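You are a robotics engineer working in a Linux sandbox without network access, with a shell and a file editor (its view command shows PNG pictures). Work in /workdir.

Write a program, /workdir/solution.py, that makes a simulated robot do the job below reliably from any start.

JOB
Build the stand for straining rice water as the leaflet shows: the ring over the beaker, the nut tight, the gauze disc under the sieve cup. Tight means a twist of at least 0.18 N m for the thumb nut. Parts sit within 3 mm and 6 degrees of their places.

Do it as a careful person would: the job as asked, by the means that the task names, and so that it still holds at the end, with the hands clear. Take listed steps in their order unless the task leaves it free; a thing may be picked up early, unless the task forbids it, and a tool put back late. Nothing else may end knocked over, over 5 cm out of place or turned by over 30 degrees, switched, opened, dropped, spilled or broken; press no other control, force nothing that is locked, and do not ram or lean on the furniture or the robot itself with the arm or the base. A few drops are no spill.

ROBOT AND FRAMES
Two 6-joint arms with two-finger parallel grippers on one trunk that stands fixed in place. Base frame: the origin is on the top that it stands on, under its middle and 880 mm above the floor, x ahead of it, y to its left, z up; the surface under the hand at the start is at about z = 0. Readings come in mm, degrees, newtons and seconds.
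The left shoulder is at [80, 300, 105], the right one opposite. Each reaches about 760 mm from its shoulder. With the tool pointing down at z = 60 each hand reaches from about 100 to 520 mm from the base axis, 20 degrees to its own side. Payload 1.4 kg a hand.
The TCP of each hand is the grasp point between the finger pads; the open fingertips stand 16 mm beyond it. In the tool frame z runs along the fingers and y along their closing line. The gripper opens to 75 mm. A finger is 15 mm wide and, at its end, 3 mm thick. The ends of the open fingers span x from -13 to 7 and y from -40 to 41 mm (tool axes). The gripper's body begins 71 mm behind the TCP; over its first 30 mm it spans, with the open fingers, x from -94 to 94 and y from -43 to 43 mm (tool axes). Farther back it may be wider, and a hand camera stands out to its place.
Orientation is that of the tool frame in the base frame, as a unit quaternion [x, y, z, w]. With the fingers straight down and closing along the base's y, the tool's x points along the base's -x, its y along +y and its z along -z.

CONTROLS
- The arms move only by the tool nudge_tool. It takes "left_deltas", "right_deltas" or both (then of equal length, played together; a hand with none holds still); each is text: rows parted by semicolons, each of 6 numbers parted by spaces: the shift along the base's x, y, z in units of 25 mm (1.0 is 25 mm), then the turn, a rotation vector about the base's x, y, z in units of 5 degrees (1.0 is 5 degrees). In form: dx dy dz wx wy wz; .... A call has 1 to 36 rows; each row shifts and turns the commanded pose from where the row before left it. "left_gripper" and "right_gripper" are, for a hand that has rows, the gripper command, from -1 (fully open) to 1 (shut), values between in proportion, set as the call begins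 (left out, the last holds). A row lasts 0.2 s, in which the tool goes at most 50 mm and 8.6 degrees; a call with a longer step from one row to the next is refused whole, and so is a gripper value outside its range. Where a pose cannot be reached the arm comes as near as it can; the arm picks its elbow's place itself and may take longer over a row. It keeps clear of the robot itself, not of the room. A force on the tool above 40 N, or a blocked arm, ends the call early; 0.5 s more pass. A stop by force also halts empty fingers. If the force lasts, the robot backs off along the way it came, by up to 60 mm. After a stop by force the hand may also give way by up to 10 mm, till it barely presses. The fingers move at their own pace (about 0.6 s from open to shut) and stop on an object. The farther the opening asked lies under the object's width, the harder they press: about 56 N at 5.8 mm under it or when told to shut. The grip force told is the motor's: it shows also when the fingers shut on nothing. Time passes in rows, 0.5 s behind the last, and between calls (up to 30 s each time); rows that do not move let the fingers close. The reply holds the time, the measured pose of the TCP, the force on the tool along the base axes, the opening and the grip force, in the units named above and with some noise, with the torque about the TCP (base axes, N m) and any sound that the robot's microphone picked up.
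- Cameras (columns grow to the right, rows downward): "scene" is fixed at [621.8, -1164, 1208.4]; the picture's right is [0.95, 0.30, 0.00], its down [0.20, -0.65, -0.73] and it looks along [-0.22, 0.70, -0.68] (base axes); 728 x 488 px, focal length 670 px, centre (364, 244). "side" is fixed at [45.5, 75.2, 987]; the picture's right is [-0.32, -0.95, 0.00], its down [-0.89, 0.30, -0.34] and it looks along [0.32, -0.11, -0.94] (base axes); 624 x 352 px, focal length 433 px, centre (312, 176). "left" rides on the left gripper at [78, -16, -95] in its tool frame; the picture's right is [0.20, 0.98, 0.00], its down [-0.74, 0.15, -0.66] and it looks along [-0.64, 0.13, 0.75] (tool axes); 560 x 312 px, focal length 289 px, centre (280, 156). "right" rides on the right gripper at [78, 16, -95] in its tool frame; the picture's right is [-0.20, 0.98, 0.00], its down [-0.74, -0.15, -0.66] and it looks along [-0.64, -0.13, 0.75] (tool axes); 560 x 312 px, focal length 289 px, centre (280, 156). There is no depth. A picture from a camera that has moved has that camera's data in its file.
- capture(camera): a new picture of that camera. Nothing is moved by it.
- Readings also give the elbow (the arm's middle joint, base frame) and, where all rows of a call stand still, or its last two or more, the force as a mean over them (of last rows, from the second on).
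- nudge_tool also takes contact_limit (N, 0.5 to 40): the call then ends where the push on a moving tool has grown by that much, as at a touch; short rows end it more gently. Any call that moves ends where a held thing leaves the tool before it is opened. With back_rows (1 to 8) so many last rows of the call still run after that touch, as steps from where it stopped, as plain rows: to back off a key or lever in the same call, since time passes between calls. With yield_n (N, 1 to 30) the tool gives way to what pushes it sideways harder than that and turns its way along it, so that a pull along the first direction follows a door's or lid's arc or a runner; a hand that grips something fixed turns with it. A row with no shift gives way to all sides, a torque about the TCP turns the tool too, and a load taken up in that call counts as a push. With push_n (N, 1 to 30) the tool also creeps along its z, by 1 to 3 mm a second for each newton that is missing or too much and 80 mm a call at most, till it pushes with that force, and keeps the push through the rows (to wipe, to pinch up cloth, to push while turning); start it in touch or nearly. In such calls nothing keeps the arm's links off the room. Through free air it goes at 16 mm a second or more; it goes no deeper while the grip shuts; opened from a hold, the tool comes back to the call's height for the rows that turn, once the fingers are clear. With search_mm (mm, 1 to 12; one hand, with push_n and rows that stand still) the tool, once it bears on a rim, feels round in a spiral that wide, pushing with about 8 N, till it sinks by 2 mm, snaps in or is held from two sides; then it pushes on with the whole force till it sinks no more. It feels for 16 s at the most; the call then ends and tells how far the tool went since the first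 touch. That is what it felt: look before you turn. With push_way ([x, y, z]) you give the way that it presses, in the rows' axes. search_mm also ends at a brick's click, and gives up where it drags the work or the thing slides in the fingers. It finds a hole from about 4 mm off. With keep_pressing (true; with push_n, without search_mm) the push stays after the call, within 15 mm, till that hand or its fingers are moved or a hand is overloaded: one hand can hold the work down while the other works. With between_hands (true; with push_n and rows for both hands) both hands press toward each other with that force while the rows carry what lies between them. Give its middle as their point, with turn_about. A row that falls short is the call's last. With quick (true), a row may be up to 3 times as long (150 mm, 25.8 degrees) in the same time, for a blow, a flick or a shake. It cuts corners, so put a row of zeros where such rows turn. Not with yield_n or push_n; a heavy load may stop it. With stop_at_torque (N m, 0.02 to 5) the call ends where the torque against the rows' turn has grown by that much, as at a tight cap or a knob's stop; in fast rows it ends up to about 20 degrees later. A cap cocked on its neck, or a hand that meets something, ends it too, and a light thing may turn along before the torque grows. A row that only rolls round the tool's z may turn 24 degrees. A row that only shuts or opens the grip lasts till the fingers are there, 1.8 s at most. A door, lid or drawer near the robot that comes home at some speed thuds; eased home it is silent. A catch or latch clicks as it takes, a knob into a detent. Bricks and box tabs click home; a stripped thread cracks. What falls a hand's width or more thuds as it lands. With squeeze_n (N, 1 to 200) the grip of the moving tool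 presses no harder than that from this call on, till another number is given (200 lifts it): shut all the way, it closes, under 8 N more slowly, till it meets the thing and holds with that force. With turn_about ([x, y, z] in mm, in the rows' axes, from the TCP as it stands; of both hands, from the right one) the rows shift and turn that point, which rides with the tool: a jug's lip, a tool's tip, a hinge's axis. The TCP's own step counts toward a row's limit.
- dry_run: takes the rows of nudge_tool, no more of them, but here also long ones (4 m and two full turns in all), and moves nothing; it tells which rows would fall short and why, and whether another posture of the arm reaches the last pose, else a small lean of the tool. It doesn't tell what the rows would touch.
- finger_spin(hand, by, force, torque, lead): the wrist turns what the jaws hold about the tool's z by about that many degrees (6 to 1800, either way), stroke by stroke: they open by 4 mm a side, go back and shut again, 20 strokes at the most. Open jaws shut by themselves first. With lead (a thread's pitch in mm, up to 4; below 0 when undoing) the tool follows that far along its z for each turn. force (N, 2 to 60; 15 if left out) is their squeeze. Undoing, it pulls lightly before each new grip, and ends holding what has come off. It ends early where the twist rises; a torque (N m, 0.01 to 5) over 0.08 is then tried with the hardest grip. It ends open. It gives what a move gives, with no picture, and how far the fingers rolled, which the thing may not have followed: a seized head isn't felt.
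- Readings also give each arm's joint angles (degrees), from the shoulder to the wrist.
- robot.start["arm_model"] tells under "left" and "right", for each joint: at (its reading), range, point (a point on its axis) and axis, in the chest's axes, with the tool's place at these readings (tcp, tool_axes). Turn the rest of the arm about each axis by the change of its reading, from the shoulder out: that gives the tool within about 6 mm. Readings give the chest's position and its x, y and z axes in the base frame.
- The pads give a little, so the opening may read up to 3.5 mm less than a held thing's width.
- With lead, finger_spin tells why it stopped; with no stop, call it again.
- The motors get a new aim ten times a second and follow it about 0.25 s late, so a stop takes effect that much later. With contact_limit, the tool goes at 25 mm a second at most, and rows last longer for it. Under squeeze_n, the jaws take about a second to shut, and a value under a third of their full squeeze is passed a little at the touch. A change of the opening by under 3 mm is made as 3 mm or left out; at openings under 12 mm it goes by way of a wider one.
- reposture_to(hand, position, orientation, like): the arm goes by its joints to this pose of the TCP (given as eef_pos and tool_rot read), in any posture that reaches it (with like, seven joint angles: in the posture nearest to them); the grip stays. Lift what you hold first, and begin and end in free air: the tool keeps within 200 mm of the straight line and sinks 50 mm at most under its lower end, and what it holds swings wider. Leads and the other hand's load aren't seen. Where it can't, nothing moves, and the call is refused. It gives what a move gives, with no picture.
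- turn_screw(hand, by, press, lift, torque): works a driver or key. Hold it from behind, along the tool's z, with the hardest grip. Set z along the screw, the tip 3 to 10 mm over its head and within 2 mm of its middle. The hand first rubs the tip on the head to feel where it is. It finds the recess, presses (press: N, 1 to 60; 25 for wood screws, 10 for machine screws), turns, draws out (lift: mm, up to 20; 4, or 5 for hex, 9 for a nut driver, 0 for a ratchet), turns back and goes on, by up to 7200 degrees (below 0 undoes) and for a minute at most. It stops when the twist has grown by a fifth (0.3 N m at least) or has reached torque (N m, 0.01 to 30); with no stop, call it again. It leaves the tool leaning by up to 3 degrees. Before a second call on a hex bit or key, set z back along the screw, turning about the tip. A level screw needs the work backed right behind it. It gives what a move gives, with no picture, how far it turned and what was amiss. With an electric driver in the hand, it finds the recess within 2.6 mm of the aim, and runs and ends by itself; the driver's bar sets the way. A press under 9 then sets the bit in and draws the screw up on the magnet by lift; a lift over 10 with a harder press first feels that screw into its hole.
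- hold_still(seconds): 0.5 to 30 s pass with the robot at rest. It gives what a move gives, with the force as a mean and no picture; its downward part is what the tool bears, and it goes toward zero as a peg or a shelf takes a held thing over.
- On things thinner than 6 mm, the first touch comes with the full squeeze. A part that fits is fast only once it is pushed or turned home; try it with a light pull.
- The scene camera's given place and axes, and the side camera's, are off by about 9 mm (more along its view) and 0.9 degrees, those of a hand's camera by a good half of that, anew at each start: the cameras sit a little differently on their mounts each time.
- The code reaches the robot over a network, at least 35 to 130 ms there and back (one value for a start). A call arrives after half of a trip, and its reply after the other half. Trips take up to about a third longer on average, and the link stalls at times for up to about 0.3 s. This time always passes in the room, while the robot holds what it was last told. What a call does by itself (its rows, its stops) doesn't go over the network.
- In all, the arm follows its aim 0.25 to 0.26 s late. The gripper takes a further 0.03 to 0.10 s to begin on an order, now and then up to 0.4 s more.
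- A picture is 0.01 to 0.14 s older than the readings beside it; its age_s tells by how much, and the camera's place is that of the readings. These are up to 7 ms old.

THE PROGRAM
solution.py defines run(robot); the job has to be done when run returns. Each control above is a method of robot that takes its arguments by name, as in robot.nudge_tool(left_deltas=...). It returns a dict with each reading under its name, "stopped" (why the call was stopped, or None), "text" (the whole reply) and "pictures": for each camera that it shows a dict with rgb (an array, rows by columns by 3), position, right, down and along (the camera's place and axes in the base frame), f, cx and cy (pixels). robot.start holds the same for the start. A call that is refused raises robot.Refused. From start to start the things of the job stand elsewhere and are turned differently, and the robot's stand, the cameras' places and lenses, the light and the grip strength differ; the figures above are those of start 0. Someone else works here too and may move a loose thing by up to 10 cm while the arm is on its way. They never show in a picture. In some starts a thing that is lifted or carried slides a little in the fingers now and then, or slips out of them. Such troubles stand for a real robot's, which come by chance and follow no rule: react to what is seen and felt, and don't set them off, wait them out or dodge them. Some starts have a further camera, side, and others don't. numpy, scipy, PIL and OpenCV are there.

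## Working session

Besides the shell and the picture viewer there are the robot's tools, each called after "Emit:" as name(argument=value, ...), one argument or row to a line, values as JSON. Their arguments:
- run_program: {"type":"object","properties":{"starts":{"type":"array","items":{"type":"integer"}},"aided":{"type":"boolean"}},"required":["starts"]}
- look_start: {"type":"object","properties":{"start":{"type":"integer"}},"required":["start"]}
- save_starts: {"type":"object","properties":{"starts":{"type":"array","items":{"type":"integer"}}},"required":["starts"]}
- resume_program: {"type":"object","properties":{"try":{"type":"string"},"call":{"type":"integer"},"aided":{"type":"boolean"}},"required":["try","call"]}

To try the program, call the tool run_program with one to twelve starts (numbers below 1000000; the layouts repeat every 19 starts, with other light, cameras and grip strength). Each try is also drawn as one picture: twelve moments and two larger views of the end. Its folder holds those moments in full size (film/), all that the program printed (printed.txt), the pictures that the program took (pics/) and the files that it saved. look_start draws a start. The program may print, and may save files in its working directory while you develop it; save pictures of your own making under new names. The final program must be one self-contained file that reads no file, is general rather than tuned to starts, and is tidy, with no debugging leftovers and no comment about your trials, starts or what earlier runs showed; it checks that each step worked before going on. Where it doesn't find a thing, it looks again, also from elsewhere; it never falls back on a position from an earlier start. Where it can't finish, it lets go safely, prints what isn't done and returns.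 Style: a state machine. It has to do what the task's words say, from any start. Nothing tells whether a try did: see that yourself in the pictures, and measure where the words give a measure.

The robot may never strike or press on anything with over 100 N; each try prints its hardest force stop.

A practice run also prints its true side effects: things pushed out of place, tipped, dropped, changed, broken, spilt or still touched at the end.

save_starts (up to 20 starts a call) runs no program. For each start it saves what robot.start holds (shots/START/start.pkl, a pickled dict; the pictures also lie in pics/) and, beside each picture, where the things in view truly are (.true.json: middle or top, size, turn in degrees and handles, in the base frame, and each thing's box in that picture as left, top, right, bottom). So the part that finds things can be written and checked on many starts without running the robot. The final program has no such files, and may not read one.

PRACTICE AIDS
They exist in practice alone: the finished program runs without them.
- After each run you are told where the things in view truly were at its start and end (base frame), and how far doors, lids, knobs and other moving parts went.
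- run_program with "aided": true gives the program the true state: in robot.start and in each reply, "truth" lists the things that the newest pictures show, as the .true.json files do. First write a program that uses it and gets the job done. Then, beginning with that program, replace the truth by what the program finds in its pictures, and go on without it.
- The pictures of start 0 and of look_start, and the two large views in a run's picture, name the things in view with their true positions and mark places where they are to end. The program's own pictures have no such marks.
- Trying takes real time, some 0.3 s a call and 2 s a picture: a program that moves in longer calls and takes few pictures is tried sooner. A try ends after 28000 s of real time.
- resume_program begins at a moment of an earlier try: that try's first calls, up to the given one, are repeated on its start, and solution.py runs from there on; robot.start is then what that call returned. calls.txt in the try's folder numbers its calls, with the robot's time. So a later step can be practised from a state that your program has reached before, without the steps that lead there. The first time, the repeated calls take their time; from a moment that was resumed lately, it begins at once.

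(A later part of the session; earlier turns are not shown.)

```bash
cd /workdir; cat src/70_job.py
```

```text
# --------------------------------------------------------------------------------------------------------- job

SNUG, TIGHT = .18, .42      # N m as the motors tell it, which is up to 0.15 more than the nut gets
LIMITS = (2.8, 2.5, 5, 5)   # for the faults of a part on its place
TALLEST = 100               # how high a loose part may stand
PATIENCE = 10               # setbacks with one part before it is given up


def within(*tolerances):
    """Weights for a miss of a pose: mm along the three axes, then degrees about them."""
    return np.diag(1 / np.array(tolerances, float))


class Job:
    """The state machine. Each state is a method that returns the next state, or None at the end."""

    def __init__(self, robot):
        self.robot = robot
        self.arms = {hand: Arm(hand, robot.start) for hand in HANDS}
        self.belief = Belief(self.arms, robot.start)
        self.eyes = Eyes(robot, self.arms, self.belief)
        self.planner = Planner(self.arms, self.belief, self.eyes)
        self.mover = Mover(robot, self.arms, self.belief, self.planner)
        self.todo, self.plan, self.cameras = list(PARTS), None, HANDS
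        self.name = self.todo[0]        # the part in turn
        self.setbacks, self.failed_holds, self.eyepoints, self.nut_heights = 0, [], [], []

    def run(self, state):
        while state:
            try:
                state = state()
            except (Setback, self.robot.Refused) as trouble:
                print(f'{self.name}: {trouble}')
                self.setbacks += 1
                state = self.recover if self.setbacks <= PATIENCE + 2 else self.abandon

    # ------------------------------------------------------------------------------------------------ helpers

    def seat(self, name):
        """Where a part belongs, on the thing under it as that stands now."""
        part = PARTS[name]
        seat = self.belief.pose(part.base) @ pose(part.seat)
        square = part.base in FIXTURES or len(PARTS[part.base].headings) > 0
        return seat @ yawed(wrap(heading(seat), 90) * square - heading(seat))

    def ahead(self, name):
        """The places of the parts that are still to be put on before this one."""
        seats = {}
        for other in self.todo[:self.todo.index(name)]:
            with self.belief.supposing(seats):
                seats[other] = self.seat(other)
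        return seats

    def shut_in(self, name):
        """Whether a part would be hard to get at once those before it are in place."""
        if name not in self.todo[1:] or name not in self.belief or PARTS[name].base in self.todo:
            return False
        now = self.planner.taking(name)[1].min()
        with self.belief.supposing(self.ahead(name)):
            return self.planner.taking(name)[1].min() > now + 2

    def faults(self, name):
        """By how much a part is off its place: sideways and in height in mm, in lean and in turn in degrees."""
        T = inverse(self.seat(name)) @ self.belief.pose(name)
        turned = min((abs(wrap(heading(T) - way)) for way in PARTS[name].headings), default=0)
        return np.array([norm(place(T, PARTS[name].mesh.centre[2] * Z)[:2]), abs(T[2, 3]), tilt(T), turned])

    def goal(self):
        return self.seat(self.name) @ yawed(self.plan.spin) if self.plan.stop is None else self.plan.stop

    def misfit(self):
        """The step from the present part's goal to where it is."""
        return gap(self.goal(), self.belief.pose(self.name))

    def tool_for(self, T):
        return T @ inverse(self.belief.values[self.name])

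    def key(self):
        """The point of the held part that meets its guide first, in the tool's frame."""
        return place(self.belief.values[self.name], PARTS[self.name].key * Z)

    def park(self, *hands):
        """Draws hands back to their sides; one that finds no way is tried again after the other."""
        for hand in hands * 2:
            joints = self.planner.resting(hand)
            if abs(joints - self.belief.joints(hand)).max() > 5:
                self.mover.visit(hand, [joints])

    def unsettle(self, spread):
        """Allows for small shifts of what has been built so far, and for the post's play in its socket."""
        built = [name for name in PARTS if name not in self.todo]
        for name in built:
            self.belief.widen(name, spread * np.array([1, 1, .6, 1, 1, 1.5]) * (.4 if name == 'post' else 1))
        self.belief.sway([name for name in built if name != 'beaker'], place(self.seat('post'), 20 * Z), spread)

    def gripping(self):
        width = self.plan.grip.width
        return max(width - 5, .5) < self.arms[self.plan.hand].width < width + 5

    def over_place(self):
        """Whether the part in turn is on or over its place."""
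        T = inverse(self.seat(self.name)) @ self.belief.pose(self.name)
        return norm(T[:2, 3]) < 12 and T[2, 3] > -6 and tilt(T) < 25

    def watch(self):
        """Makes sure that the part is still in the hand, and finds how it lies there."""
        self.unsettle(.15)
        if not self.gripping() or self.eyes.look(self.cameras, self.name) is False:
            raise Setback('not seen in the hand')
        if len(PARTS[self.name].headings) == 4:     # the pads turn a square part square to themselves
            held = self.belief.values[self.name]
            self.belief.values[self.name] = held @ yawed(wrap(bearing(inverse(held)), 90))

    def missing(self):
        return [name for name in PARTS if name not in self.belief]

    def views(self, targets, count):
        """Moves the cameras to one view of the target points after another, and yields the hand for each."""
        for hand in (HANDS if targets[:, 1].mean() > 0 else HANDS[::-1]) * count:
            with self.planner.keeping_above(TALLEST if self.missing() else 0):
                self.park(OTHER[hand])
                postures = self.planner.viewpoints(hand, targets, (190, 240, 290), [self.name], tried=self.eyepoints)
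                arrived = self.mover.visit(hand, postures)
            if arrived:
                self.eyepoints.append(origin(self.belief.camera(hand)[0]))
                yield hand

    def sighted(self):
        """The cameras that see the part in turn, if need be from elsewhere."""
        name = self.name
        if self.eyes.look(self.cameras, name):
            return self.cameras
        targets = place(self.belief.pose(name), PARTS[name].mesh.samples[:24])
        return next(([hand] for hand in self.views(targets, 2) if self.eyes.look([hand], name)), [])

    # ------------------------------------------------------------------------------------------------- states

    def survey(self):
        """Looks at the board from both sides, and finds it and the parts."""
        found = []
        for x, y, yaw, pitch in ((235, 215, 36, 12), (200, 230, 40, 20), (260, 260, 55, 15), (240, 150, 25, 15)):
            lost = [hand for hand in HANDS if hand not in found]
            for hand in lost:
                self.mover.command(hand, pose((x, y * SIDE[hand], 175), aim(-yaw * SIDE[hand], pitch)))
            for hand in lost:
                self.eyes.capture(hand)
            for hand in lost + lost[:-1]:
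                if hand not in found and self.eyes.find_board(hand, 60 if found else 192):
                    found.append(hand)
        if not found:
            print('the parts board is not found')
            return self.report
        for name in PARTS:
            self.eyes.search(found, name)
        return self.seek if self.missing() else self.choose

    def choose(self):
        """Decides how the part in turn is taken and put."""
        name = self.name = 'nut' if self.shut_in('nut') else self.todo[0]
        self.setbacks += .25
        if self.setbacks > PATIENCE:
            return self.withdraw
        if name not in self.belief:
            return self.seek
        if PARTS[name].threaded and self.nut_heights and self.over_place():
            self.mover.reach(self.plan.hand, backed(self.nut_start()[0], 6))
            return self.stroke
        if self.over_place() and (self.faults(name) < LIMITS).all() and not PARTS[name].threaded:
            return self.advance
        try:
            self.plan = self.planner.plan(name, self.seat(name), None, self.failed_holds, self.ahead(name))
        except Setback:
            self.belief.forget(name)
            raise
        return self.approach

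    def seek(self):
        """Looks for the missing parts at one spot after another."""
        name, seat = self.name, self.seat(self.name)
        spots = [(-110, 140), (40, 160), (-110, -140), (100, -100), (-220, 110), (-220, -100), (-40, 0), (110, 60)]
        spots = [np.r_[spot, 20] for spot in spots] + [origin(seat) + PARTS[name].entry * Z]
        if self.plan:
            spots.sort(key=lambda spot: norm(spot[:2] - origin(self.belief.pose(self.plan.hand))[:2]))
        for spot in spots:
            for hand in self.views(circle(50, 0, 12) + spot, 1):
                self.eyes.look([hand])
                for part in self.missing():
                    self.eyes.search([hand], part, hints=[seat] * (part == name))
                if not self.missing():
                    return self.choose
        if name in self.belief:
            return self.choose
        self.setbacks += PATIENCE // 2
        raise Setback('not found')

    def approach(self):
        """Brings the open hand before the part in two steps, and makes sure at each that the part still lies there."""
        name, hand, belief, mover = self.name, self.plan.hand, self.belief, self.mover
        self.park(OTHER[hand])
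        planned = belief.pose(name)
        if norm(gap(belief.pose(hand), planned @ self.plan.hold)[:3]) > 140:
            postures, margins = self.planner.solve(hand, backed(planned @ self.plan.hold, np.c_[[120, 100, 80]]))
            if mover.visit(hand, postures[margins > 3]) and self.eyes.look([hand], name) is False:
                belief.forget(name)
        if name in belief and norm(gap(planned, belief.pose(name))[:3]) < 10:
            mover.reach(hand, backed(belief.pose(name) @ self.plan.hold, 40))
            if self.eyes.look([hand], name) is False:
                belief.forget(name)
            else:
                self.eyes.doubt([hand], name)
        if name not in belief or (norm(gap(planned, belief.pose(name)).reshape(2, 3)) > (6, 8)).any():
            return self.choose
        return self.grasp

    def grasp(self):
        name, plan, belief, mover = self.name, self.plan, self.belief, self.mover
        hand = plan.hand
        mover.jaws(hand, plan.grip.opening)
        for height, weights in ((16, within(2.5, 2.5, 4, 2.5, 2.5, 2.5)), (0, within(1.3, 1.3, 2, 2, 2, 2))):
            goal = backed(belief.pose(name) @ plan.hold, height)
            mover.line(hand, goal)
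            mover.trim(hand, goal, (0, 0, 10), weights, 6)
            if height and self.eyes.look([hand], name) is False:
                raise Setback('lost from sight')
        mover.jaws(hand, 0, PARTS[name].squeeze)
        belief.attach(name, hand)
        if not self.gripping():
            raise Setback('missed')
        return self.lift

    def lift(self):
        name, hand, part = self.name, self.plan.hand, PARTS[self.name]
        height = origin(self.belief.pose(name))[2]
        rise = origin(self.seat(name))[2] + part.stages[0] - height if self.over_place() else part.draw * (height < 90)
        self.mover.line(hand, raised(self.belief.pose(hand), max(rise, 0)), free=False)
        self.cameras = [hand]
        self.watch()
        return self.carry

    def carry(self):
        """Brings the part over its place, and the other hand's camera to where it sees that from the side."""
        name, hand, part = self.name, self.plan.hand, PARTS[self.name]
        held = replace(self.plan, hold=inverse(self.belief.values[name]))
        self.plan = self.planner.plan(name, self.seat(name), held, (), self.ahead(name), self.setbacks > PATIENCE)
        self.park(OTHER[hand])
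        goal = self.goal()
        if self.plan.stop is not None:
            self.mover.reach(hand, self.tool_for(raised(goal, 30)), 16)
            return self.set_down
        self.mover.reach(hand, self.tool_for(raised(goal, part.stages[0])), 16)
        mouth = place(goal, (part.entry + part.key) * Z)
        targets = mouth + np.vstack([circle(min(part.mesh.radius, 30), z, 8) for z in (-12, 0, 12, 24)])
        sight = mouth - origin(self.belief.camera(hand)[0])
        pressing = self.planner.solve(hand, self.tool_for(raised(goal, -12)))[0]
        postures = self.planner.viewpoints(OTHER[hand], targets, (190, 230, 280, 340), (name, part.base), sight,
                                           self.eyepoints, [pressing])
        if self.mover.visit(OTHER[hand], postures):
            self.cameras = [OTHER[hand], hand]
            self.eyepoints.append(origin(self.belief.camera(OTHER[hand])[0]))
        return self.align

    def set_down(self):
        """Stands the part on the board, to take it again in a better way."""
        hand, mover = self.plan.hand, self.mover
        self.watch()
        goal = self.tool_for(raised(self.goal(), 8))
        mover.line(hand, goal, 4)
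        mover.trim(hand, goal, self.key(), within(6, 6, 4, 1.5, 1.5, 4))
        mover.dip(hand, self.key(), self.misfit()[2] + 3, 1)
        return self.release

    def align(self):
        """Lowers the part stage by stage, and lines it up so that a dip takes it into its guide."""
        hand, part, mover = self.plan.hand, PARTS[self.name], self.mover
        stages = list(part.stages[1:])
        for _ in range(10):
            self.watch()
            if (norm(gap(self.plan.hold, inverse(self.belief.values[self.name])).reshape(2, 3)) > 7).any():
                raise Setback('slid in the fingers')
            key, arc = self.key(), mover.arc(hand, self.key())
            goal = self.tool_for(raised(self.goal(), stages[0]))
            goal = pose((arc + Z) * (part.entry - part.stages[-1])) @ goal
            weights = within(part.slack, part.slack, 3, 2, 2, 2.5)
            weights[:2, 2] = arc[:2] / part.slack
            miss = mover.miss(hand, goal, key)
            if len(stages) == 1 and abs(weights @ miss).max() < 1:
                break
            if abs(miss[2]) > 8:
                mover.line(hand, raised(goal, 2), 4)
            if len(stages) > 1:
                stages.pop(0)
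                mover.trim(hand, goal, key, within(2, 2, 4, 3, 3, 3), 3)
            else:
                mover.trim(hand, goal, key, np.diag([1.8, 1.8, 1.15, 1.4, 1.4, 1.3]) @ weights)
        return self.insert

    def insert(self):
        """Lowers the part into its guide and presses it home."""
        hand, part, mover = self.plan.hand, PARTS[self.name], self.mover
        key, goal = self.key(), self.tool_for(self.goal())

        def height():
            return -mover.miss(hand, goal, key)[2]
        mover.dip(hand, key, height() - part.entry + 4, part.push)
        if part.threaded:
            self.watch()
            if self.misfit()[2] > part.entry - 3.5:
                mover.feel_in(hand, 4)
                self.unsettle(.5)
                self.watch()
            if norm(self.misfit()[:2]) > 2.5 or self.misfit()[2] > part.entry - 3.5:
                raise Setback('not on the stud')
            return self.screw
        if height() > part.entry - 2:
            mover.press(hand, key, part.push, 2)
        while 2.5 < height() < part.entry - 1:
            before = height()
            mover.line(hand, raised(goal, max(before - 14, -1)), 3, free=False)
            if before - height() < 2:
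                break
        mover.press(hand, key, part.push)
        self.unsettle(.5)
        self.watch()
        before = np.inf
        for wiggle in (.3, .5, .5, .5, .5):
            if not 2 < self.misfit()[2] < before - .7:
                break
            before = self.misfit()[2] if wiggle > .3 else np.inf
            mover.press(hand, self.key(), part.push * 1.5, part.push * wiggle)
            self.watch()
        if self.misfit()[2] > part.entry / 2:
            raise Setback('does not go in')
        return self.release if part.base in ('foot', 'post') else self.centre

    def centre(self):
        """Uses the play of a part in its guide to bring it over the beaker, as the stand leans a little."""
        hand = self.plan.hand
        way = (origin(self.seat('beaker')) - origin(self.goal())) * [1, 1, 0]
        shift = unit(way) * min(norm(way) + .5, 1.8) - self.misfit()[:3] * [1, 1, 0] + Z / 2
        self.mover.trim(hand, pose(shift) @ self.belief.pose(hand), self.key(), within(.6, .6, 1, 1.5, 1.5, 1.5), 2)
        return self.release

    def screw(self):
        """Starts the nut on its thread with the grip that carried it."""
        name, hand, belief = self.name, self.plan.hand, self.belief
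        self.park(OTHER[hand])
        self.cameras, self.nut_heights = [hand], [self.misfit()[2]]
        belief.detach(name)
        turns = self.planner.sweep(name, hand, self.plan.grip, pose(-origin(belief.pose(name))) @ belief.pose(hand))
        self.spin(min(turns, default=-15), 2)
        return self.stroke

    def spin(self, angle, force):
        """Turns the gripped nut briskly; tells whether it went freely."""
        hand, centre = self.plan.hand, origin(self.belief.pose(self.name))
        try:
            self.mover.swing(hand, centre, angle, free=False, force=force, stop_at_torque=.15)
        except Resistance:
            return False
        return self.arms[hand].wrench[5] < SNUG

    def nut_start(self):
        """The tool pose from which the hand can turn the nut farthest, and the bearing at which that turn ends."""
        hold = self.plan.grip.hold(0, 45)
        turns = self.planner.sweep(self.name, self.plan.hand, self.plan.grip, hold)
        if len(turns) < 5:
            raise Setback('no room to turn it')
        return yawed(turns[-1], origin(self.belief.pose(self.name))) @ hold, turns[0]

    def regrip(self, squeeze):
        """Lets go of the nut and takes it again as far back as the hand can; gives the turn that it has before it."""
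        name, hand, belief, mover = self.name, self.plan.hand, self.belief, self.mover
        (start, end), centre = self.nut_start(), origin(belief.pose(name))
        mover.jaws(hand, self.plan.grip.opening)
        mover.swing(hand, centre, bearing(start) - bearing(belief.pose(hand)), raised(start, 2), 12)
        belief.reset(name, raised(self.seat(name), self.misfit()[2]), [.4, .4, .7, 1, 1, 0])
        if not self.eyes.look([hand], name) or norm(self.misfit()[:2]) > 4:
            belief.forget(name)
            raise Setback('not seen on the stud')
        self.nut_heights.append(self.misfit()[2])
        if len(self.nut_heights) > 10 and self.nut_heights[-11] - self.nut_heights[-1] < 1:
            raise Setback('does not run down the thread')
        start = pose(origin(belief.pose(name)) - centre) @ start
        mover.trim(hand, start, (0, 0, 10), within(1.3, 1.3, 1.7, 3, 3, 4), 6)
        mover.jaws(hand, 0, squeeze)
        if not self.gripping():
            raise Setback('missed on the stud')
        return end - bearing(belief.pose(hand))

    def stroke(self):
        """Runs the nut down by one sweep of the hand."""
        return self.stroke if self.spin(self.regrip(PARTS[self.name].squeeze), 1) else self.tighten

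    def tighten(self):
        """Turns the nut on in short steps with a hard grip, till the twist shows that it is tight."""
        hand, arm = self.plan.hand, self.arms[self.plan.hand]
        for _ in range(int(-self.regrip(56) / 7)):
            self.mover.swing(hand, origin(self.belief.pose(self.name)), -7, pace=3, free=False)
            if arm.wrench[5] > TIGHT:
                return self.release
        return self.tighten if arm.wrench[5] > SNUG else self.stroke

    def let_go(self):
        """Opens the fingers and draws the hand back."""
        hand, mover = self.plan.hand, self.mover
        if self.name in self.belief.holders:
            self.belief.detach(self.name)
        mover.jaws(hand, self.plan.grip.opening)
        mover.line(hand, backed(self.belief.pose(hand), 35), free=False)
        mover.jaws(hand, WIDEST)

    def release(self):
        self.let_go()
        return self.check if self.setbacks <= PATIENCE else self.withdraw

    def check(self):
        """Sees whether the part has stayed where it was put."""
        name = self.name
        self.unsettle(.5)
        cameras = self.sighted()
        if not cameras:
            self.belief.forget(name)
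            raise Setback('not seen where it was put')
        if self.misfit()[2] > 2:
            self.eyes.adopt(cameras, name, [(T, [1, 1, 1, 2, 2, 3], 1) for T in (self.belief.pose(name), self.goal())])
        if self.plan.stop is not None:
            return self.choose
        if (self.faults(name) > LIMITS).any():
            raise Setback('does not sit right')
        return self.advance

    def advance(self):
        """Goes on to the next part."""
        self.eyes.loose.discard(self.name)
        self.todo.remove(self.name)
        self.setbacks, self.failed_holds, self.eyepoints, self.plan = 0, [], [], None
        self.park(*HANDS)
        return self.choose if self.todo else self.review

    def recover(self):
        """After a setback, goes on with the part if it is still held, and else frees the hand and looks for it anew."""
        name = self.name
        if name in self.belief.holders:
            if self.gripping() and self.eyes.look([self.plan.hand], name) is not False:
                return self.lift
            self.belief.forget(name)
        if self.plan:
            self.failed_holds.append(self.plan.hold)
            if self.arms[self.plan.hand].width < WIDEST - 5:
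                self.let_go()
        if name not in self.todo or self.setbacks > PATIENCE:
            return self.withdraw
        return self.choose if name in self.belief else self.seek

    def review(self):
        """Looks the finished stand over with the hands off it; what has shifted counts as not done."""
        self.unsettle(.7)
        for hand in self.views(place(self.belief.pose('post'), grid((-40, 40), (-140, 20), (0, 100, 200))), 1):
            self.eyes.look([hand])
        self.todo = [name for name in PARTS if (self.faults(name) > LIMITS).any()]
        return self.withdraw

    def withdraw(self):
        self.park(*HANDS)
        return self.report

    def abandon(self):
        """The last resort: lowers a hand that holds something till it touches, lets go and lifts the hands."""
        for hand in HANDS:
            deltas, gripper = hand + '_deltas', hand + '_gripper'
            if hand in self.belief.holders.values():
                self.robot.nudge_tool(**{deltas: '; '.join(['0 0 -.3 0 0 0'] * 36)}, contact_limit=8)
            self.robot.nudge_tool(**{deltas: '0 0 0 0 0 0', gripper: -1})
            self.robot.nudge_tool(**{deltas: '; '.join(['0 0 .5 0 0 0'] * 6)})
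        return self.report

    def report(self):
        print('Not done: ' + ', '.join(self.todo) if self.todo else 'The stand is built.')


def run(robot):
    job = Job(robot)
    job.run(job.survey)
```

```bash
cd /workdir; cat src/50_plan.py src/60_move.py
```

```text
# ---------------------------------------------------------------------------------------------------- planning

@dataclass
class Plan:
    hand: str
    grip: Grip
    hold: object        # the tool in the part's frame
    spin: float = 0     # the part's turn on its place
    stop: object = None     # where it is set down for a new grasp, if it can't go to its place at once


LIMB_BALLS = 10     # so many of an arm's spheres lie on its upper arm and forearm


def backed(tools, distance):
    """Tool poses drawn back from a grasp, half along the fingers and half upward."""
    return pose(origin(tools) + distance * unit(Z - tools[..., :3, 2]), axes(tools))


@functools.lru_cache(None)
def holds(name):
    """All the grips and tool poses, in the part's frame, at which the open gripper keeps clear of the part."""
    found = []
    for grip in PARTS[name].grips:
        tools = grip.hold(*grid(grip.bearings, grip.pitches).T)
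        balls = np.vstack([PALM_BALLS, np.pad(finger_points(grip.opening), ((0, 0), (0, 1)), constant_values=1)])
        room = np.min([solid.distance(place(tools, balls[:, :3])) - balls[:, 3] for solid in PARTS[name].bulk], (0, 2))
        found += [(grip, tool) for tool in tools[room > 0]]
    return found


class Planner:
    """Chooses grasps, viewpoints and ways that the arms can reach and that touch nothing."""

    def __init__(self, arms, belief, eyes):
        self.arms, self.belief, self.eyes = arms, belief, eyes
        self.random = np.random.default_rng(0)
        self.unknown = 0        # height up to which a part that isn't found yet may stand anywhere

    @contextlib.contextmanager
    def keeping_above(self, height):
        self.unknown = height
        try:
            yield
        finally:
            self.unknown = 0

    def solve(self, hand, goals, *options):
        return self.arms[hand].chain.solve(inverse(self.belief.values['base']) @ goals, *options)

    def tools(self, hand, joints):
        return self.belief.values['base'] @ self.arms[hand].chain.tool(joints)

    def balls(self, hand, joints, openings, load=True):
        """Centres and radii of spheres that cover an arm, its fingers and what it holds."""
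        chain = self.arms[hand].chain
        links = self.belief.values['base'] @ chain.links(joints)
        shoulder, elbow, wrist, side = chain.points[1:5]
        limbs = [(1, np.linspace(shoulder, elbow, 5)[1:], 48), (2, np.linspace(elbow, wrist, 7)[1:], 52),
                 (3, side[None], 44)]
        points = [finger_points(*openings)]
        for name, holder in self.belief.holders.items():
            if load and holder == hand:
                points.append(place(self.belief.values[name], PARTS[name].mesh.samples))
        points = np.vstack(points)
        centres = [place(links[..., i, :, :], middles) for i, middles, _ in limbs]
        centres.append(place(links[..., 5, :, :] @ chain.end, np.vstack([PALM_BALLS[:, :3], points])))
        radii = [np.full(len(middles), radius) for _, middles, radius in limbs] + [PALM_BALLS[:, 3], 0 * points[:, 0]]
        return np.concatenate(centres, -2), np.concatenate(radii)

    def from_own_arm(self, hand, joints, points):
        """How far points keep from the upper arm and the shoulder's stand."""
        chain, base = self.arms[hand].chain, self.belief.values['base']
        shoulder, elbow = np.moveaxis(place(base @ chain.links(joints)[..., 1, :, :], chain.points[1:3]), -2, 0)
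        offsets, bone = points - shoulder[..., None, :], (elbow - shoulder)[..., None, :]
        shares = np.clip((offsets * bone).sum(-1) / (bone ** 2).sum(-1), 0, 1)
        stand = rod(68, 0, 130, place(base, chain.points[0])[:2])
        return np.minimum(norm(offsets - shares[..., None] * bone) - 44, stand.distance(points))

    def obstacles(self, skip=()):
        solids = [([solid], T) for solid, T in SURROUNDINGS] + [([rod(45, 0, 900)], self.belief.values['base'])]
        if 'top' not in skip:
            solids.append(([Block((-999, -999, -99), (999, 999, 0)),
                            Block((-290, -290, -99), (190, 290, self.unknown))], pose()))
        solids += [(thing.bulk, self.belief.pose(name)) for name, thing in THINGS.items()
                   if name in self.belief and name not in self.belief.holders and name not in skip]
        return [(bulk, inverse(T)) for bulk, T in solids]

    def clearance(self, hand, openings=(), load=True, skip=(), beside=None, coarse=False):
        """Gives a function that tells how far postures of an arm keep from each of the other things.

        Beside lists the postures of the other arm, if not its present one; coarse heeds only the arms' thick parts.
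        """
        obstacles, other = self.obstacles(skip), OTHER[hand]
        beside = np.reshape([self.belief.joints(other)] if beside is None else beside, (-1, 6))
        others, sizes = self.balls(other, beside, [self.arms[other].width])
        chosen = (sizes > 15) | (np.arange(len(sizes)) % 4 == 0) & (not coarse)
        others, sizes = others[:, chosen].reshape(-1, 3), np.tile(np.maximum(sizes[chosen], 6), len(others))

        def distances(joints, scale=1):
            centres, radii = self.balls(hand, joints, openings or [self.arms[hand].width], load)
            gaps = [self.from_own_arm(hand, joints, centres) + np.where(np.arange(len(radii)) < LIMB_BALLS, 999, 0)]
            for bulk, T in obstacles:
                local = centres @ axes(T).T + origin(T)
                gaps += [solid.distance(local) for solid in bulk]
            gaps = [(each - np.multiply.outer(scale, radii)).min(-1) for each in gaps]
            if coarse:
                centres, radii = centres[..., radii > 15, :], radii[radii > 15]
            squares = (centres ** 2).sum(-1)[..., None] - 2 * centres @ others.T + (others ** 2).sum(-1)
            apart = (np.sqrt(np.maximum(squares, 0)) - sizes - radii[:, None]).min((-1, -2), initial=999)
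            return np.stack(np.broadcast_arrays(*gaps, apart - (45 if coarse else 25)), -1)
        return distances

    def resting(self, hand):
        """The posture in which an arm is folded and swung as far out of the way as its surroundings allow."""
        postures = grid(range(-30, 16, 5), [-32], [110], [78], [90], [0])
        room = self.clearance(hand, [WIDEST], False, PARTS, beside=[])(postures).min(-1)
        return postures[np.argmax(np.minimum(room, 14))]

    def route(self, hand, goal):
        """Postures from the present one to the goal, between which the joints can move evenly."""
        chain, start, distance = self.arms[hand].chain, self.belief.joints(hand), self.clearance(hand)
        ends = np.array([start, goal])
        tips, room = origin(chain.tool(ends)), distance(ends)
        lever = np.array([7, 7, 6, 4, 3.5, 2])

        def clear(postures, wanted):
            needed = (room - 1 + .2 * norm(origin(chain.tool(postures))[:, None] - tips)[..., None]).min(1)
            return (distance(postures) >= np.minimum(needed, wanted)).all()

        def free(corners, wanted):
            return clear(np.vstack([np.linspace(a, b, int(norm((b - a) * lever) / 14) + 2)
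                                    for a, b in zip(corners, corners[1:])]), wanted)

        def detour(near):
            size = self.random.uniform(.15, 1)
            joints = near + size * (self.random.normal(size=6) * [14, 14, 18, 20, 12, 12] + [0, -18, 5, -5, 0, 0])
            return np.clip(joints, chain.low + 6, chain.high - 6)

        ups, downs = (chain.solve(raised(chain.tool(end), np.c_[[35, 70, 110, 160, 220]]), end, 0)[0] for end in ends)
        ways = [[detour(start + self.random.uniform(.1, .9) * (goal - start))] for _ in range(150)]
        ways += [[detour(start), detour(goal)] for _ in range(200)]
        for up, down in itertools.product(ups, downs):
            ways += [[up, down]] + [[up, detour((up + down) / 2), down] for _ in range(6)]
        ways = [ends] + sorted((np.array([start, *way, goal]) for way in ways),
                               key=lambda corners: norm(np.diff(corners, axis=0) * lever).sum())
        for wanted in (25, 12):
            for corners in ways:
                if clear(corners, wanted) and free(corners, wanted):
                    return corners
        raise NoWay(f'no free way for the {hand} arm')

    def strain(self, name, hand, grip, tools, rise, back=35):
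        """Cost of gripping a part at each tool pose, and of coming from above or behind; infinite if it can't be."""
        marks = np.round(tools[..., :3, :] * [50, 50, 50, 1] + .123).reshape(-1, 12)
        _, first, copies = np.unique(marks, axis=0, return_index=True, return_inverse=True)
        distinct = tools.reshape(-1, 4, 4)[first]
        cost = np.full(len(distinct), np.inf)
        fit = np.flatnonzero(distinct[:, 2, 2] < -.25)
        if len(fit):
            stations = np.array([distinct, backed(distinct, back), raised(distinct, rise)])
            joints, margins = self.solve(hand, stations[:, fit])
            margin = margins.min(0)
            fit, joints, margin = fit[margin > 3], joints[:, margin > 3], margin[margin > 3]
        if len(fit):
            openings = np.linspace(grip.width, grip.opening, 3).tolist()
            room = self.clearance(hand, openings, False, [name], [self.resting(OTHER[hand])], True)
            room, bare = room(joints, np.array([1, 1 - SPARE])[:, None, None]).min((1, 3))
            cost[fit] = np.where(bare > 0, np.maximum(1 - room / 6, 0) ** 2 + .3 * ramp(room, 22, 6), np.inf)
            cost[fit] += ramp(margin, 13, 3) ** 2
            cost[fit] += (abs(joints[0, :, 5]) / 120) ** 2 / 2 + (abs(joints[0, :, 4] - 90) / 60) ** 2 / 2
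        return cost[copies.ravel()].reshape(tools.shape[:-2])

    def costs(self, name, plans, poses, rise):
        """Strain for each of the part's poses (rows) and each plan's hold (columns)."""
        costs = []
        for (hand, grip), group in itertools.groupby(plans, lambda plan: (plan.hand, plan.grip)):
            costs.append(self.strain(name, hand, grip, poses[:, None] @ np.array([plan.hold for plan in group]), rise))
        return np.hstack(costs)

    def stops(self, name):
        """Poses in which a part can lie free on the board."""
        part, obstacles = PARTS[name], self.obstacles([name, 'board', 'top'])

        def room(points):
            return np.min([solid.distance(place(T, points.reshape(-1, 3))).reshape(points.shape[:-1])
                           for bulk, T in obstacles for solid in bulk], 0)
        spots = grid(range(-100, 101, 10), range(-160, 161, 10), [BOARD_TOP])
        free, poses = np.minimum(room(spots + 5 * Z), 75) - norm(spots) / 50, []
        for _ in range(3):
            spot = spots[np.argmax(free)]
            free[norm(spots - spot) < 70] = -99
            for lie, height in part.rests:
                T = pose((0, 0, height), lie)
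                T[:2, 3] -= place(T, [0, 0, part.mesh.centre[2]])[:2]
                poses += list(yawed(BEARINGS if part.turnable(lie) else [0], spot) @ T)
        poses = np.array(poses)
        return poses[room(place(poses, part.mesh.samples)).min(1) > 8]

    def taking(self, name, shun=()):
        """A plan for each hold, and the cost of taking the part so from where it lies."""
        plans = [Plan(hand, grip, hold) for hand in HANDS for grip, hold in holds(name)]
        extras = [plan.grip.cost + plan.hold[2, 2] / 2 + .5 + sum(norm(gap(plan.hold, T)[3:]) < 25 for T in shun)
                  for plan in plans]
        return plans, self.costs(name, plans, self.belief.pose(name)[None], PARTS[name].draw)[0] + extras

    def plan(self, name, seat, held=None, shun=(), ahead=(), aside=False):
        """The best way to bring a part to its seat, or to a stop on the way or aside.

        Held is the plan of a part that is in hand, and shun lists holds that have failed. Ahead tells where other
        parts will stand when it is this one's turn.
        """
        part, now = PARTS[name], self.belief.pose(name)
        plans, taking = self.taking(name, shun)
        if held:
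            plans, taking = plans + [held], np.r_[taking + np.inf, 0]
        spins = np.array(part.headings if len(part.headings) else BEARINGS)
        with self.belief.supposing(ahead):
            putting = self.costs(name, plans, seat @ yawed(spins), part.stages[0])
        putting += abs(wrap(spins + heading(seat) - heading(now)))[:, None] / 400
        spins, putting = spins[np.argmin(putting, 0)], putting.min(0)
        totals = taking + putting + (np.inf if aside or ahead else 0)
        best = np.argmin(totals)
        cost, choice = totals[best], replace(plans[best], spin=spins[best], stop=None)
        stops, firsts = self.stops(name), np.argsort(taking)[:min(np.isfinite(taking).sum(), 60)]
        if cost > 2.5 and len(stops) and len(firsts):
            firsts, seconds = np.sort(firsts), np.flatnonzero(np.isfinite(putting))
            there = taking[firsts] + self.costs(name, [plans[i] for i in firsts], stops, 30)
            onward = np.full(len(stops), 12.)
            useful = np.flatnonzero(np.isfinite(there.min(1)))
            if len(useful) and len(seconds) and not aside:
                with self.belief.supposing(ahead):
                    again = self.costs(name, [plans[i] for i in seconds], stops[useful], part.draw)
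                onward[useful] = np.minimum(onward[useful], (again + putting[seconds]).min(1))
            totals = there + (onward + tilt(stops) / 90)[:, None] + 1
            stop, first = np.unravel_index(np.argmin(totals), totals.shape)
            if totals[stop, first] < cost:
                cost, choice = totals[stop, first], replace(plans[firsts[first]], stop=stops[stop])
        if not np.isfinite(cost):
            raise Setback('no way to grip and place it')
        return choice

    def sweep(self, name, hand, grip, hold):
        """The longest run of turns about the upright through which a hand can follow a round part that it holds so."""
        turns = np.arange(-150, 151, 5) - bearing(hold)
        fits = np.isfinite(self.strain(name, hand, grip, yawed(turns, origin(self.belief.pose(name))) @ hold, 6, 6))
        runs = np.split(turns, np.flatnonzero(np.diff(fits)) + 1)[int(not fits[0])::2]
        return max(runs, key=len, default=[])

    def viewpoints(self, hand, targets, distances, hidden=(), across=None, tried=(), later=()):
        """The best postures whose camera sees the target points, if possible at right angles to the way across."""
        belief, view = self.belief, self.eyes.views[hand]
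        yaw, pitch, reach = grid(range(-135, 136, 15), range(-25, 56, 10), distances).T
        cameras = pose(R=aim(yaw, pitch)) @ belief.values[hand, 'mount']
        sights = axes(cameras) @ unit(np.array([0, -.15, 1]))
        cameras = pose(targets.mean(0) - reach[:, None] * sights, axes(cameras))
        tools = cameras @ inverse(belief.values[hand, 'mount'])
        joints, margin = self.solve(hand, tools)
        fit = np.flatnonzero((margin > 5) & (origin(tools)[:, 2] > 85) & (sights[:, 2] < -.25))
        room = self.clearance(hand, [WIDEST], beside=[belief.joints(OTHER[hand]), *later])(joints[fit]).min(-1)
        fit, room = fit[room > 22], room[room > 22]
        scores = -reach[fit] / 500 - ramp(room, 45, 22) * .2 - abs(sights[fit, 2] + .5) * .4
        if across is not None:
            scores -= (unit(sights[fit, :2]) @ unit(across[:2])) ** 2 * .6
        for eye in tried:
            scores -= ramp(norm(origin(cameras[fit]) - eye), 120, 0)
        bodies = sum((bodies for name, bodies in self.eyes.meshes().items() if name not in (hand, *hidden)), [])
        ranked, kept = [], view.pose
        for k in np.argsort(-scores)[:40]:
            view.pose = cameras[fit[k]]
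            pixels = view.pixels(targets)
            depths = view.depths(bodies + [(finger_mesh(WIDEST), tools[fit[k]])], pixels)
            seen = view.holds(pixels, 15) & (depths > view.local(targets)[:, 2])
            landmarks = view.holds(view.pixels(place(FIXTURES['foot'].home, FIXTURES['foot'].mesh.samples)))
            ranked.append((scores[k] + 1.5 * seen.mean() + .4 * landmarks.mean(), fit[k]))
        view.pose = kept
        return [joints[k] for _, k in sorted(ranked, reverse=True)[:4]]


# ------------------------------------------------------------------------------------------------------ motion

def eased(count):
    """Shares of a way that start and end gently."""
    return (1 - np.cos(np.arange(1, count + 1) / count * np.pi)) / 2


class Mover:
    """Moves the arms in joint space, leading each joint by its friction."""
    SUBSETS = np.array(list(itertools.product((0, 1), repeat=6)))[1:]
    SCATTER = np.array([.08, .2, .3, .12, .08, .15])        # of the smallest step of each joint
    REST = np.array([.55, .1, .05, .3, .55, .55])           # share of the lead that keeps a joint still

    def __init__(self, robot, arms, belief, planner):
        self.robot, self.arms, self.belief, self.planner = robot, arms, belief, planner

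    def read(self, reply):
        for arm in self.arms.values():
            arm.read(reply)

    def command(self, hand, T):
        """Sets the commanded pose anew, in the base frame."""
        arm = self.arms[hand]
        self.read(self.robot.reposture_to(hand=hand, position=origin(T).tolist(), like=arm.posture,
                                          orientation=Rotation.from_matrix(axes(T)).as_quat().tolist()))
        arm.command, arm.rows_sent = arm.chain.solve(T, arm.reading)[0], 0

    def anchor(self, hand):
        """Takes up the command again from where the tool is, after the robot has changed it."""
        arm = self.arms[hand]
        arm.command = arm.reading.copy()
        with contextlib.suppress(self.robot.Refused):
            self.command(hand, arm.pose)
        arm.way = np.sign(arm.command - arm.reading)

    def refresh(self, hand):
        """Gives the command anew as a pose, so that the errors of many rows don't add up."""
        if self.arms[hand].rows_sent > 10:
            with contextlib.suppress(self.robot.Refused):
                self.command(hand, self.arms[hand].chain.tool(self.holding_still(hand)))

    def send(self, hand, commands, **options):
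        arm = self.arms[hand]
        rows = arm.rows(commands)
        for first in range(0, len(rows), 36):
            texts, ends = zip(*rows[first:first + 36])
            reply = self.robot.nudge_tool(**{hand + '_deltas': '; '.join(texts)}, **options)
            arm.command, arm.rows_sent = ends[-1], arm.rows_sent + len(ends)
            self.read(reply)
            if reply['stopped'] or 'out of reach' in reply['text']:
                self.anchor(hand)
                if 'stop_at_torque' in options and 'torque' in (reply['stopped'] or ''):
                    raise Resistance
                if reply['stopped']:
                    raise Setback(reply['stopped'])
                raise NoWay(f'the {hand} arm fell short')

    def holding_still(self, hand, share=REST):
        arm = self.arms[hand]
        return self.belief.joints(hand) - self.belief.bias(hand) + share * arm.lead(arm.sliding)

    def jaws(self, hand, opening, squeeze=None):
        """Opens the fingers so far, or shuts them with that squeeze, with the arm's joints at rest."""
        options = {hand + '_gripper': float(1 - 2 * opening / WIDEST)}
        if squeeze:
            options['squeeze_n'] = squeeze
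        if abs(self.holding_still(hand) - self.arms[hand].command).max() > 1:
            self.send(hand, [self.holding_still(hand)] * 2)
        self.send(hand, [self.arms[hand].command], **options)

    def effort(self, hand, joints, point, forces):
        """How far the commands must lead the joints for forces at a point of the tool."""
        base, chain = self.belief.values['base'], self.arms[hand].chain
        J = axes(base) @ chain.jacobian(joints, place(chain.tool(joints), point))[1][:3]
        return forces @ J / RAD / 1000 / STIFFNESS

    def follow(self, hand, path, free=True, force=0, **options):
        """Goes along true postures; in free air it learns the joints' friction from where they end."""
        arm, bias = self.arms[hand], self.belief.bias(hand)
        if free:
            self.refresh(hand)
        anchor = turning = self.belief.joints(hand)
        commands = []
        for i, joints in enumerate(path):
            ahead = path[min(i + 1, len(path) - 1)] - anchor
            way = np.where(abs(ahead) > .12, np.sign(ahead), arm.way)
            turning, arm.way = np.where(way != arm.way, anchor, turning), way
            starting = (abs(anchor - turning) < .3) & (abs(path[-1] - turning) > .3) & (i < len(path) - 1)
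            anchor = np.where((joints - anchor) * way > 0, joints, anchor)
            lead = arm.lead(arm.sliding * np.where(starting, arm.sticking, 1), joints)
            lead *= np.where(abs(path - turning).max(0) > .12, 1, self.REST)
            commands.append(anchor - bias + lead + self.effort(hand, joints, (0, 0, 0), -force * Z))
        self.send(hand, commands, **options)
        lags = arm.command + bias - self.belief.joints(hand)
        if free and abs(lags).max() > 5:
            self.anchor(hand)
            raise Setback(f'the {hand} arm is held up')
        for j in np.flatnonzero(free & (abs(anchor - turning) > 1.5)):
            side = int(arm.way[j] > 0)
            arm.sliding[side, j] += .3 * (np.clip(lags[j] / arm.lead()[j], .4, 2.2) - arm.sliding[side, j])

    def travel(self, hand, goal, pace=24):
        """Goes to a posture by a free way, at about that many mm a row."""
        corners = self.planner.route(hand, goal)
        lengths = np.r_[0, np.cumsum(norm(np.diff(corners, axis=0) * [6, 6, 5, 4, 4, 4]))]
        marks = eased(int(lengths[-1] / pace) + 3) * lengths[-1]
        self.follow(hand, np.array([np.interp(marks, lengths, column) for column in corners.T]).T)

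    def visit(self, hand, postures):
        """Goes to the first of the postures that there is a free way to; tells whether there is one."""
        for joints in postures:
            with contextlib.suppress(NoWay):
                self.travel(hand, joints)
                return True
        return False

    def reach(self, hand, goal, pace=24):
        joints, margin = self.planner.solve(hand, goal)
        if margin < 1:
            raise Setback(f'out of the {hand} arm\'s reach')
        self.travel(hand, joints, pace)

    def glide(self, hand, poses, **options):
        """Goes through tool poses, or as near to them as the joints' limits allow."""
        self.follow(hand, self.planner.solve(hand, poses, self.belief.joints(hand), 0)[0], **options)

    def line(self, hand, goal, pace=6, free=True):
        """Moves the tool straight to a pose."""
        tool = self.belief.pose(hand)
        step = gap(tool, goal)
        shares = eased(int(max(norm(step[:3]), 3 * norm(step[3:])) / pace) + 3)
        self.glide(hand, moved(tool, np.outer(shares, step)), free=free)

    def swing(self, hand, centre, angle, goal=None, pace=8, **options):
        """Turns the tool about the upright through a point, blending into the goal if there is one."""
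        shares = eased(int(abs(angle) / pace) + 2)
        turns = yawed(angle * shares, centre) @ pose(-centre)
        tool = self.belief.pose(hand)
        step = np.zeros(6) if goal is None else gap(tool, inverse(turns[-1]) @ goal)
        self.glide(hand, turns @ moved(tool, np.outer(shares, step)), **options)

    def jacobian(self, hand, key):
        """Shift of a point of the tool, and the tool's turn, for one degree of each joint."""
        base, chain, joints = self.belief.values['base'], self.arms[hand].chain, self.belief.joints(hand)
        J = chain.jacobian(joints, place(chain.tool(joints), key))[1]
        return np.vstack([axes(base) @ J[:3], axes(base) @ J[3:]])

    def miss(self, hand, goal, key):
        """The step that brings a point of the tool, and the tool's axes, to where they are at the goal."""
        tool = self.belief.pose(hand)
        return np.r_[place(goal, key) - place(tool, key), gap(tool, goal)[3:]]

    def trim(self, hand, goal, key, weights, rounds=8):
        """Steps the fewest joints till each weighted miss is under 1; key is the tool's point that counts."""
        arm = self.arms[hand]
        for _ in range(rounds):
            before, miss = self.belief.joints(hand), weights @ self.miss(hand, goal, key)
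            if abs(miss).max() < 1:
                return True
            self.refresh(hand)
            J = weights @ self.jacobian(hand, key) * self.SUBSETS[:, None]
            Jt = np.swapaxes(J, 1, 2)
            steps = np.linalg.solve(Jt @ J + .1 * np.eye(6), (Jt @ miss)[..., None])[..., 0]
            scatter = (norm(Jt) * (self.SCATTER + .2 * np.minimum(abs(steps), 1))) ** 2
            step = steps[np.argmin(norm((J @ steps[..., None])[..., 0] - miss) ** 2 + .5 * scatter.sum(1))]
            active, large = abs(step) > .02, abs(step) > .7
            arm.way = np.where(active, np.sign(step), arm.way)
            rest, slide = self.holding_still(hand), self.holding_still(hand, 1) + step
            kick = self.holding_still(hand, 0) + arm.lead(arm.sliding * arm.sticking) + np.where(large, step, 2 * step)
            commands = [np.where(large, kick, rest), np.where(large, slide, np.where(active, kick, rest)),
                        np.where(large, slide, rest + step)]
            self.send(hand, commands + [rest + step] * int(large.any()))
            short = (before + step - self.belief.joints(hand)) * arm.way
            for j in np.flatnonzero(active & (~large | (short > .7 * abs(step)))):
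                change = np.clip(short[j], -.4, .25) + .2 * (short[j] > .7 * abs(step[j]))
                side = int(arm.way[j] > 0)
                change /= abs(arm.lead(arm.sliding)[j])
                arm.sticking[side, j] = np.clip(arm.sticking[side, j] + change, .8, 2.4)
        return abs(weights @ self.miss(hand, goal, key)).max() < 1

    def arc(self, hand, key):
        """How a point of the tool moves for each mm that the shoulder joint alone lowers it."""
        shift = self.jacobian(hand, key)[:3, 1]
        return shift / -shift[2]

    def dip(self, hand, key, depth, force):
        """Lowers the tool by the shoulder joint alone, so that the other joints' friction keeps its way exact.

        Tells whether it got that deep before the push rose to the force.
        """
        arm = self.arms[hand]
        end = self.belief.joints(hand)[1] - depth / self.jacobian(hand, key)[2, 1]
        arm.way[1] = 1
        lead = arm.lead(arm.sliding)[1]
        most = 1.35 * lead + self.effort(hand, self.belief.joints(hand), key, -force * Z)[1]
        command = self.holding_still(hand)
        command[1] = self.holding_still(hand, .8)[1]
        for _ in range(12):
            left, here = end - self.belief.joints(hand)[1], self.holding_still(hand, 0)[1]
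            if left < .1 or command[1] - here > most:
                break
            step = np.eye(6)[1] * np.clip(here + lead + left - command[1], .25, .7)
            self.send(hand, [command + step / 2, command + step])
            command = command + step
        return end - self.belief.joints(hand)[1] < .2

    def feel_in(self, hand, radius):
        """Lets the robot feel for a hole under what the hand holds."""
        self.read(self.robot.nudge_tool(**{hand + '_deltas': '0 0 0 0 0 0; 0 0 0 0 0 0'}, push_n=6,
                                        push_way=[0, 0, -1], search_mm=radius))
        self.anchor(hand)

    def press(self, hand, key, force, wiggle=0):
        """Pushes a point of the tool straight down for a moment, if asked with a sideways force that circles."""
        arm = self.arms[hand]
        forces = np.outer([.35, .7, 1, 1], -force * Z)
        if wiggle:
            forces = np.vstack([forces, np.tile(circle(wiggle, -force, 6), (2, 1)), forces[-1]])
        sinking = np.linalg.lstsq(self.jacobian(hand, key), np.r_[-Z, 0, 0, 0], rcond=None)[0]
        arm.way = np.sign(sinking)
        start = self.holding_still(hand, ramp(abs(sinking), 0, .05))
        with contextlib.suppress(NoWay):
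            self.send(hand, start + self.effort(hand, self.belief.joints(hand), key, forces))
        self.send(hand, [self.holding_still(hand, .3)] * 2)
```

```bash
cd /workdir; ./L 025_start30 152 225 200 | head -120
```

```text
152 look rl beaker True at [20.8 -27.9 26.5 0 -0.2 -0.2] TRUE [21 -28 69] t0 y-36.0 err [-0.3 0.1 0] t0 | fix=0.38 fix=0.41 fix=0.43 beak=0.35(1.4)
152 DONE beaker [0.7 0.5 0.2 0] TRUE [21 -28 69] t0 y-36.0 err [-0.3 0.1 0] t0
152 == advance ['beaker'] t=302.0
152 route l 4 to [-174 280 198] [-30 -32 110 78 90 0]
154 route r 2 to [-186 -485 196] [-30 -32 110 78 90 0]
156 == choose ['beaker'] t=327.6
156 plan right pitch 30 bearing -1 > 0 STOP [100 -100 12 0 0 0]
156 == approach ['ring'] t=327.6
156 route r 3 to [-118 50 86] [71 49 43 77 118 68]
160 look r ring True at [-101.1 49.8 20.2 0.1 0 0.1] TRUE [-100 1 30] t0 y-90.0 err [-1 -0.6 0.2] t0 | fix=0.12 fix=0.44 ring=0.38(1.3) ring=0.38(1.3)
160 search ring True [-100.8 49.7 20 0 0 0] TRUE [-100 1 30] t0 y-90.0 err [-0.8 -0.8 0] t0 | ring=0.28(0.9) ring=0.18(0.6) ring=0.27(0.9) ring=0.21(0.7) ring=0.37(1.2) ring=0.18(0.6)
160 == grasp ['ring'] t=338.8
162 jaws r (48,) 48.1
164 line r off [-0.7 -1.6 -5 -0.7 0.1 0] F [1.4 5.6 1.1] w 48.1
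166 trim True 2 [-0.3 0.4 -0.3 0.2 -0.3 0.1]
167 look r ring True at [-100.9 49.8 20.2 0.1 0 0.2] TRUE [-100 1 30] t0 y-90.0 err [-0.7 -0.6 0.1] t0 | fix=0.48 ring=0.43(1.4)
169 line r off [-0.6 -0.2 0.8 -0.2 0 0.3] F [0.3 2.2 -0.2] w 48.1
169 trim True 0 [-0.6 -0.2 0.8 -0.2 0 0.3]
171 jaws r (0, 50) 0.0
171 == recover ['ring'] t=353.4
172 jaws r (48,) 47.7
173 line r off [0.4 1.3 -0.3 0.2 0 0] F [-0.9 -4.2 -1.5] w 47.7
175 jaws r (75,) 74.7
175 == seek ['ring'] t=358.6
175 route r 3 to [-188 -485 196] [-30 -32 110 78 90 0]
178 route l 2 to [-102 148 144] [-16 -25 127 72 66 106]
181 look l None None | fix=0.73
181 search ring True [-100.9 51.2 19.9 -0.1 0.1 0] TRUE [-100 1 30] t0 y-90.0 err [-0.9 0.7 0.1] t0 | ring=0.11(0.4) ring=0.11(0.4) ring=0.10(0.3) ring=0.10(0.3) ring=0.11(0.4) ring=0.09(0.3)
181 == choose ['ring'] t=376.0
181 plan right pitch 30 bearing 0 > 0 STOP [100 -100 12 0 0 0]
181 == approach ['ring'] t=376.0
181 route l 3 to [-173 279 198] [-30 -32 110 78 90 0]
183 route r 3 to [-118 51 86] [71 50 42 77 118 67]
187 look r ring True at [-100.8 50.1 20.1 0 0 0] TRUE [-100 1 30] t0 y-90.0 err [-0.8 -0.4 0.1] t0 | fix=0.49 ring=0.53(1.8)
187 search ring True [-100.7 50 20 0 0 0] TRUE [-100 1 30] t0 y-90.0 err [-0.7 -0.4 0] t0 | ring=0.53(1.8) ring=0.09(0.3) ring=0.13(0.4) ring=0.12(0.4) ring=0.12(0.4) ring=0.10(0.3)
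187 == grasp ['ring'] t=394.8
189 jaws r (48,) 48.1
191 line r off [0.4 -1.5 -5.3 -0.7 0.2 0.1] F [0.9 5.4 0.3] w 48.1
193 trim True 2 [-0.3 0.2 -0.5 0.2 0.2 0.1]
194 look r ring True at [-100.7 50 20.1 0.1 0 0.1] TRUE [-100 1 30] t0 y-90.0 err [-0.7 -0.5 0] t0 | fix=0.48 ring=0.43(1.4)
196 line r off [-0.1 -0.1 2 -0.1 -0.3 0.3] F [0 2.3 1.2] w 48.1
197 trim True 1 [-0.3 -0.6 0.1 -0.1 -0.2 -0.2]
198 jaws r (0, 50) 0.0
198 == recover ['ring'] t=409.0
199 jaws r (48,) 48.1
200 line r off [1.7 2.3 0.1 0.1 -0.1 -0.1] F [0.1 1.5 0.9] w 48.1
201 jaws r (75,) 75.1
201 == seek ['ring'] t=413.8
201 route r 3 to [-188 -485 196] [-30 -32 110 78 90 0]
204 route l 2 to [-94 146 194] [-15 -23 114 81 66 108]
207 look l None None | fix=0.73
207 search ring True [-100.7 50.8 20 0 0.2 -0.2] TRUE [-100 1 30] t0 y-90.0 err [-0.9 0.3 -0.1] t0 | ring=0.12(0.4) ring=0.13(0.4) ring=0.12(0.4) ring=0.11(0.4) ring=0.11(0.4) ring=0.10(0.3)
207 == choose ['ring'] t=431.0
207 plan left pitch 0 bearing 0 > -105 STOP [-100 100 12 0 0 -105]
207 == approach ['ring'] t=431.0
207 route l 2 to [-101 51 149] [29 7 91 82 90 29]
210 look l ring True at [-100.7 50.5 20 -0.4 -0.2 -0.3] TRUE [-100 1 30] t0 y-90.0 err [-1 0.1 0.4] t0 | fix=0.54 ring=0.56(1.9)
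210 route l 3 to [-101 51 89] [29 6 105 68 90 29]
213 look l ring True at [-100.5 50.4 20 -0.2 0 -0.3] TRUE [-100 1 30] t0 y-90.0 err [-0.7 -0.1 0.2] t0 | fix=0.49 ring=0.53(1.8)
213 search ring True [-100.5 50.3 20 -0.2 -0.1 -0.3] TRUE [-100 1 30] t0 y-90.0 err [-0.7 -0.1 0.2] t0 | ring=0.54(1.8) ring=0.28(0.9) ring=0.55(1.8) ring=0.27(0.9) ring=0.56(1.9) ring=0.27(0.9)
213 == grasp ['ring'] t=443.1
215 jaws l (48,) 47.7
216 line l off [0 -0.6 -0.6 0.1 0.2 0] F [-0.7 0.9 1.9] w 47.7
216 trim True 0 [-0.1 -0.6 -0.6 0.1 0.2 0]
217 look l ring True at [-100.2 50.2 20 -0.2 0 -0.2] TRUE [-100 1 30] t0 y-90.0 err [-0.3 -0.3 0.2] t0 | fix=0.49 ring=0.51(1.7)
219 line l off [0.1 -0.9 -0.7 0.1 0.2 -0.1] F [1 0.8 1.2] w 47.7
219 trim True 0 [0.1 -0.9 -0.7 0.1 0.2 -0.1]
221 jaws l (0, 50) 27.4
221 == lift ['ring'] t=454.4
222 line l off [-0.4 0.9 -1.8 0 0.1 0] F [0.4 0.3 -2.3] w 27.4
223 look l ring True misfit [-0.3 -50.1 35.7 -0.3 0 104.8] slip [0.4 0.2 -1.1 0 -0.4 -0.1] TRUE [-100 0 58] t0 y-90.0 err [-0.4 0.4 -0.1] t0 | fix=0.50 ring=0.50(1.7)
223 == carry ['ring'] t=456.5
223 plan left pitch 0 bearing 0 > -105 STOP [-100 100 12 0 0 -105]
223 route l 3 to [-100 100 70] [34 -3 120 64 90 -70]
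225 == set_down ['ring'] t=464.1
```

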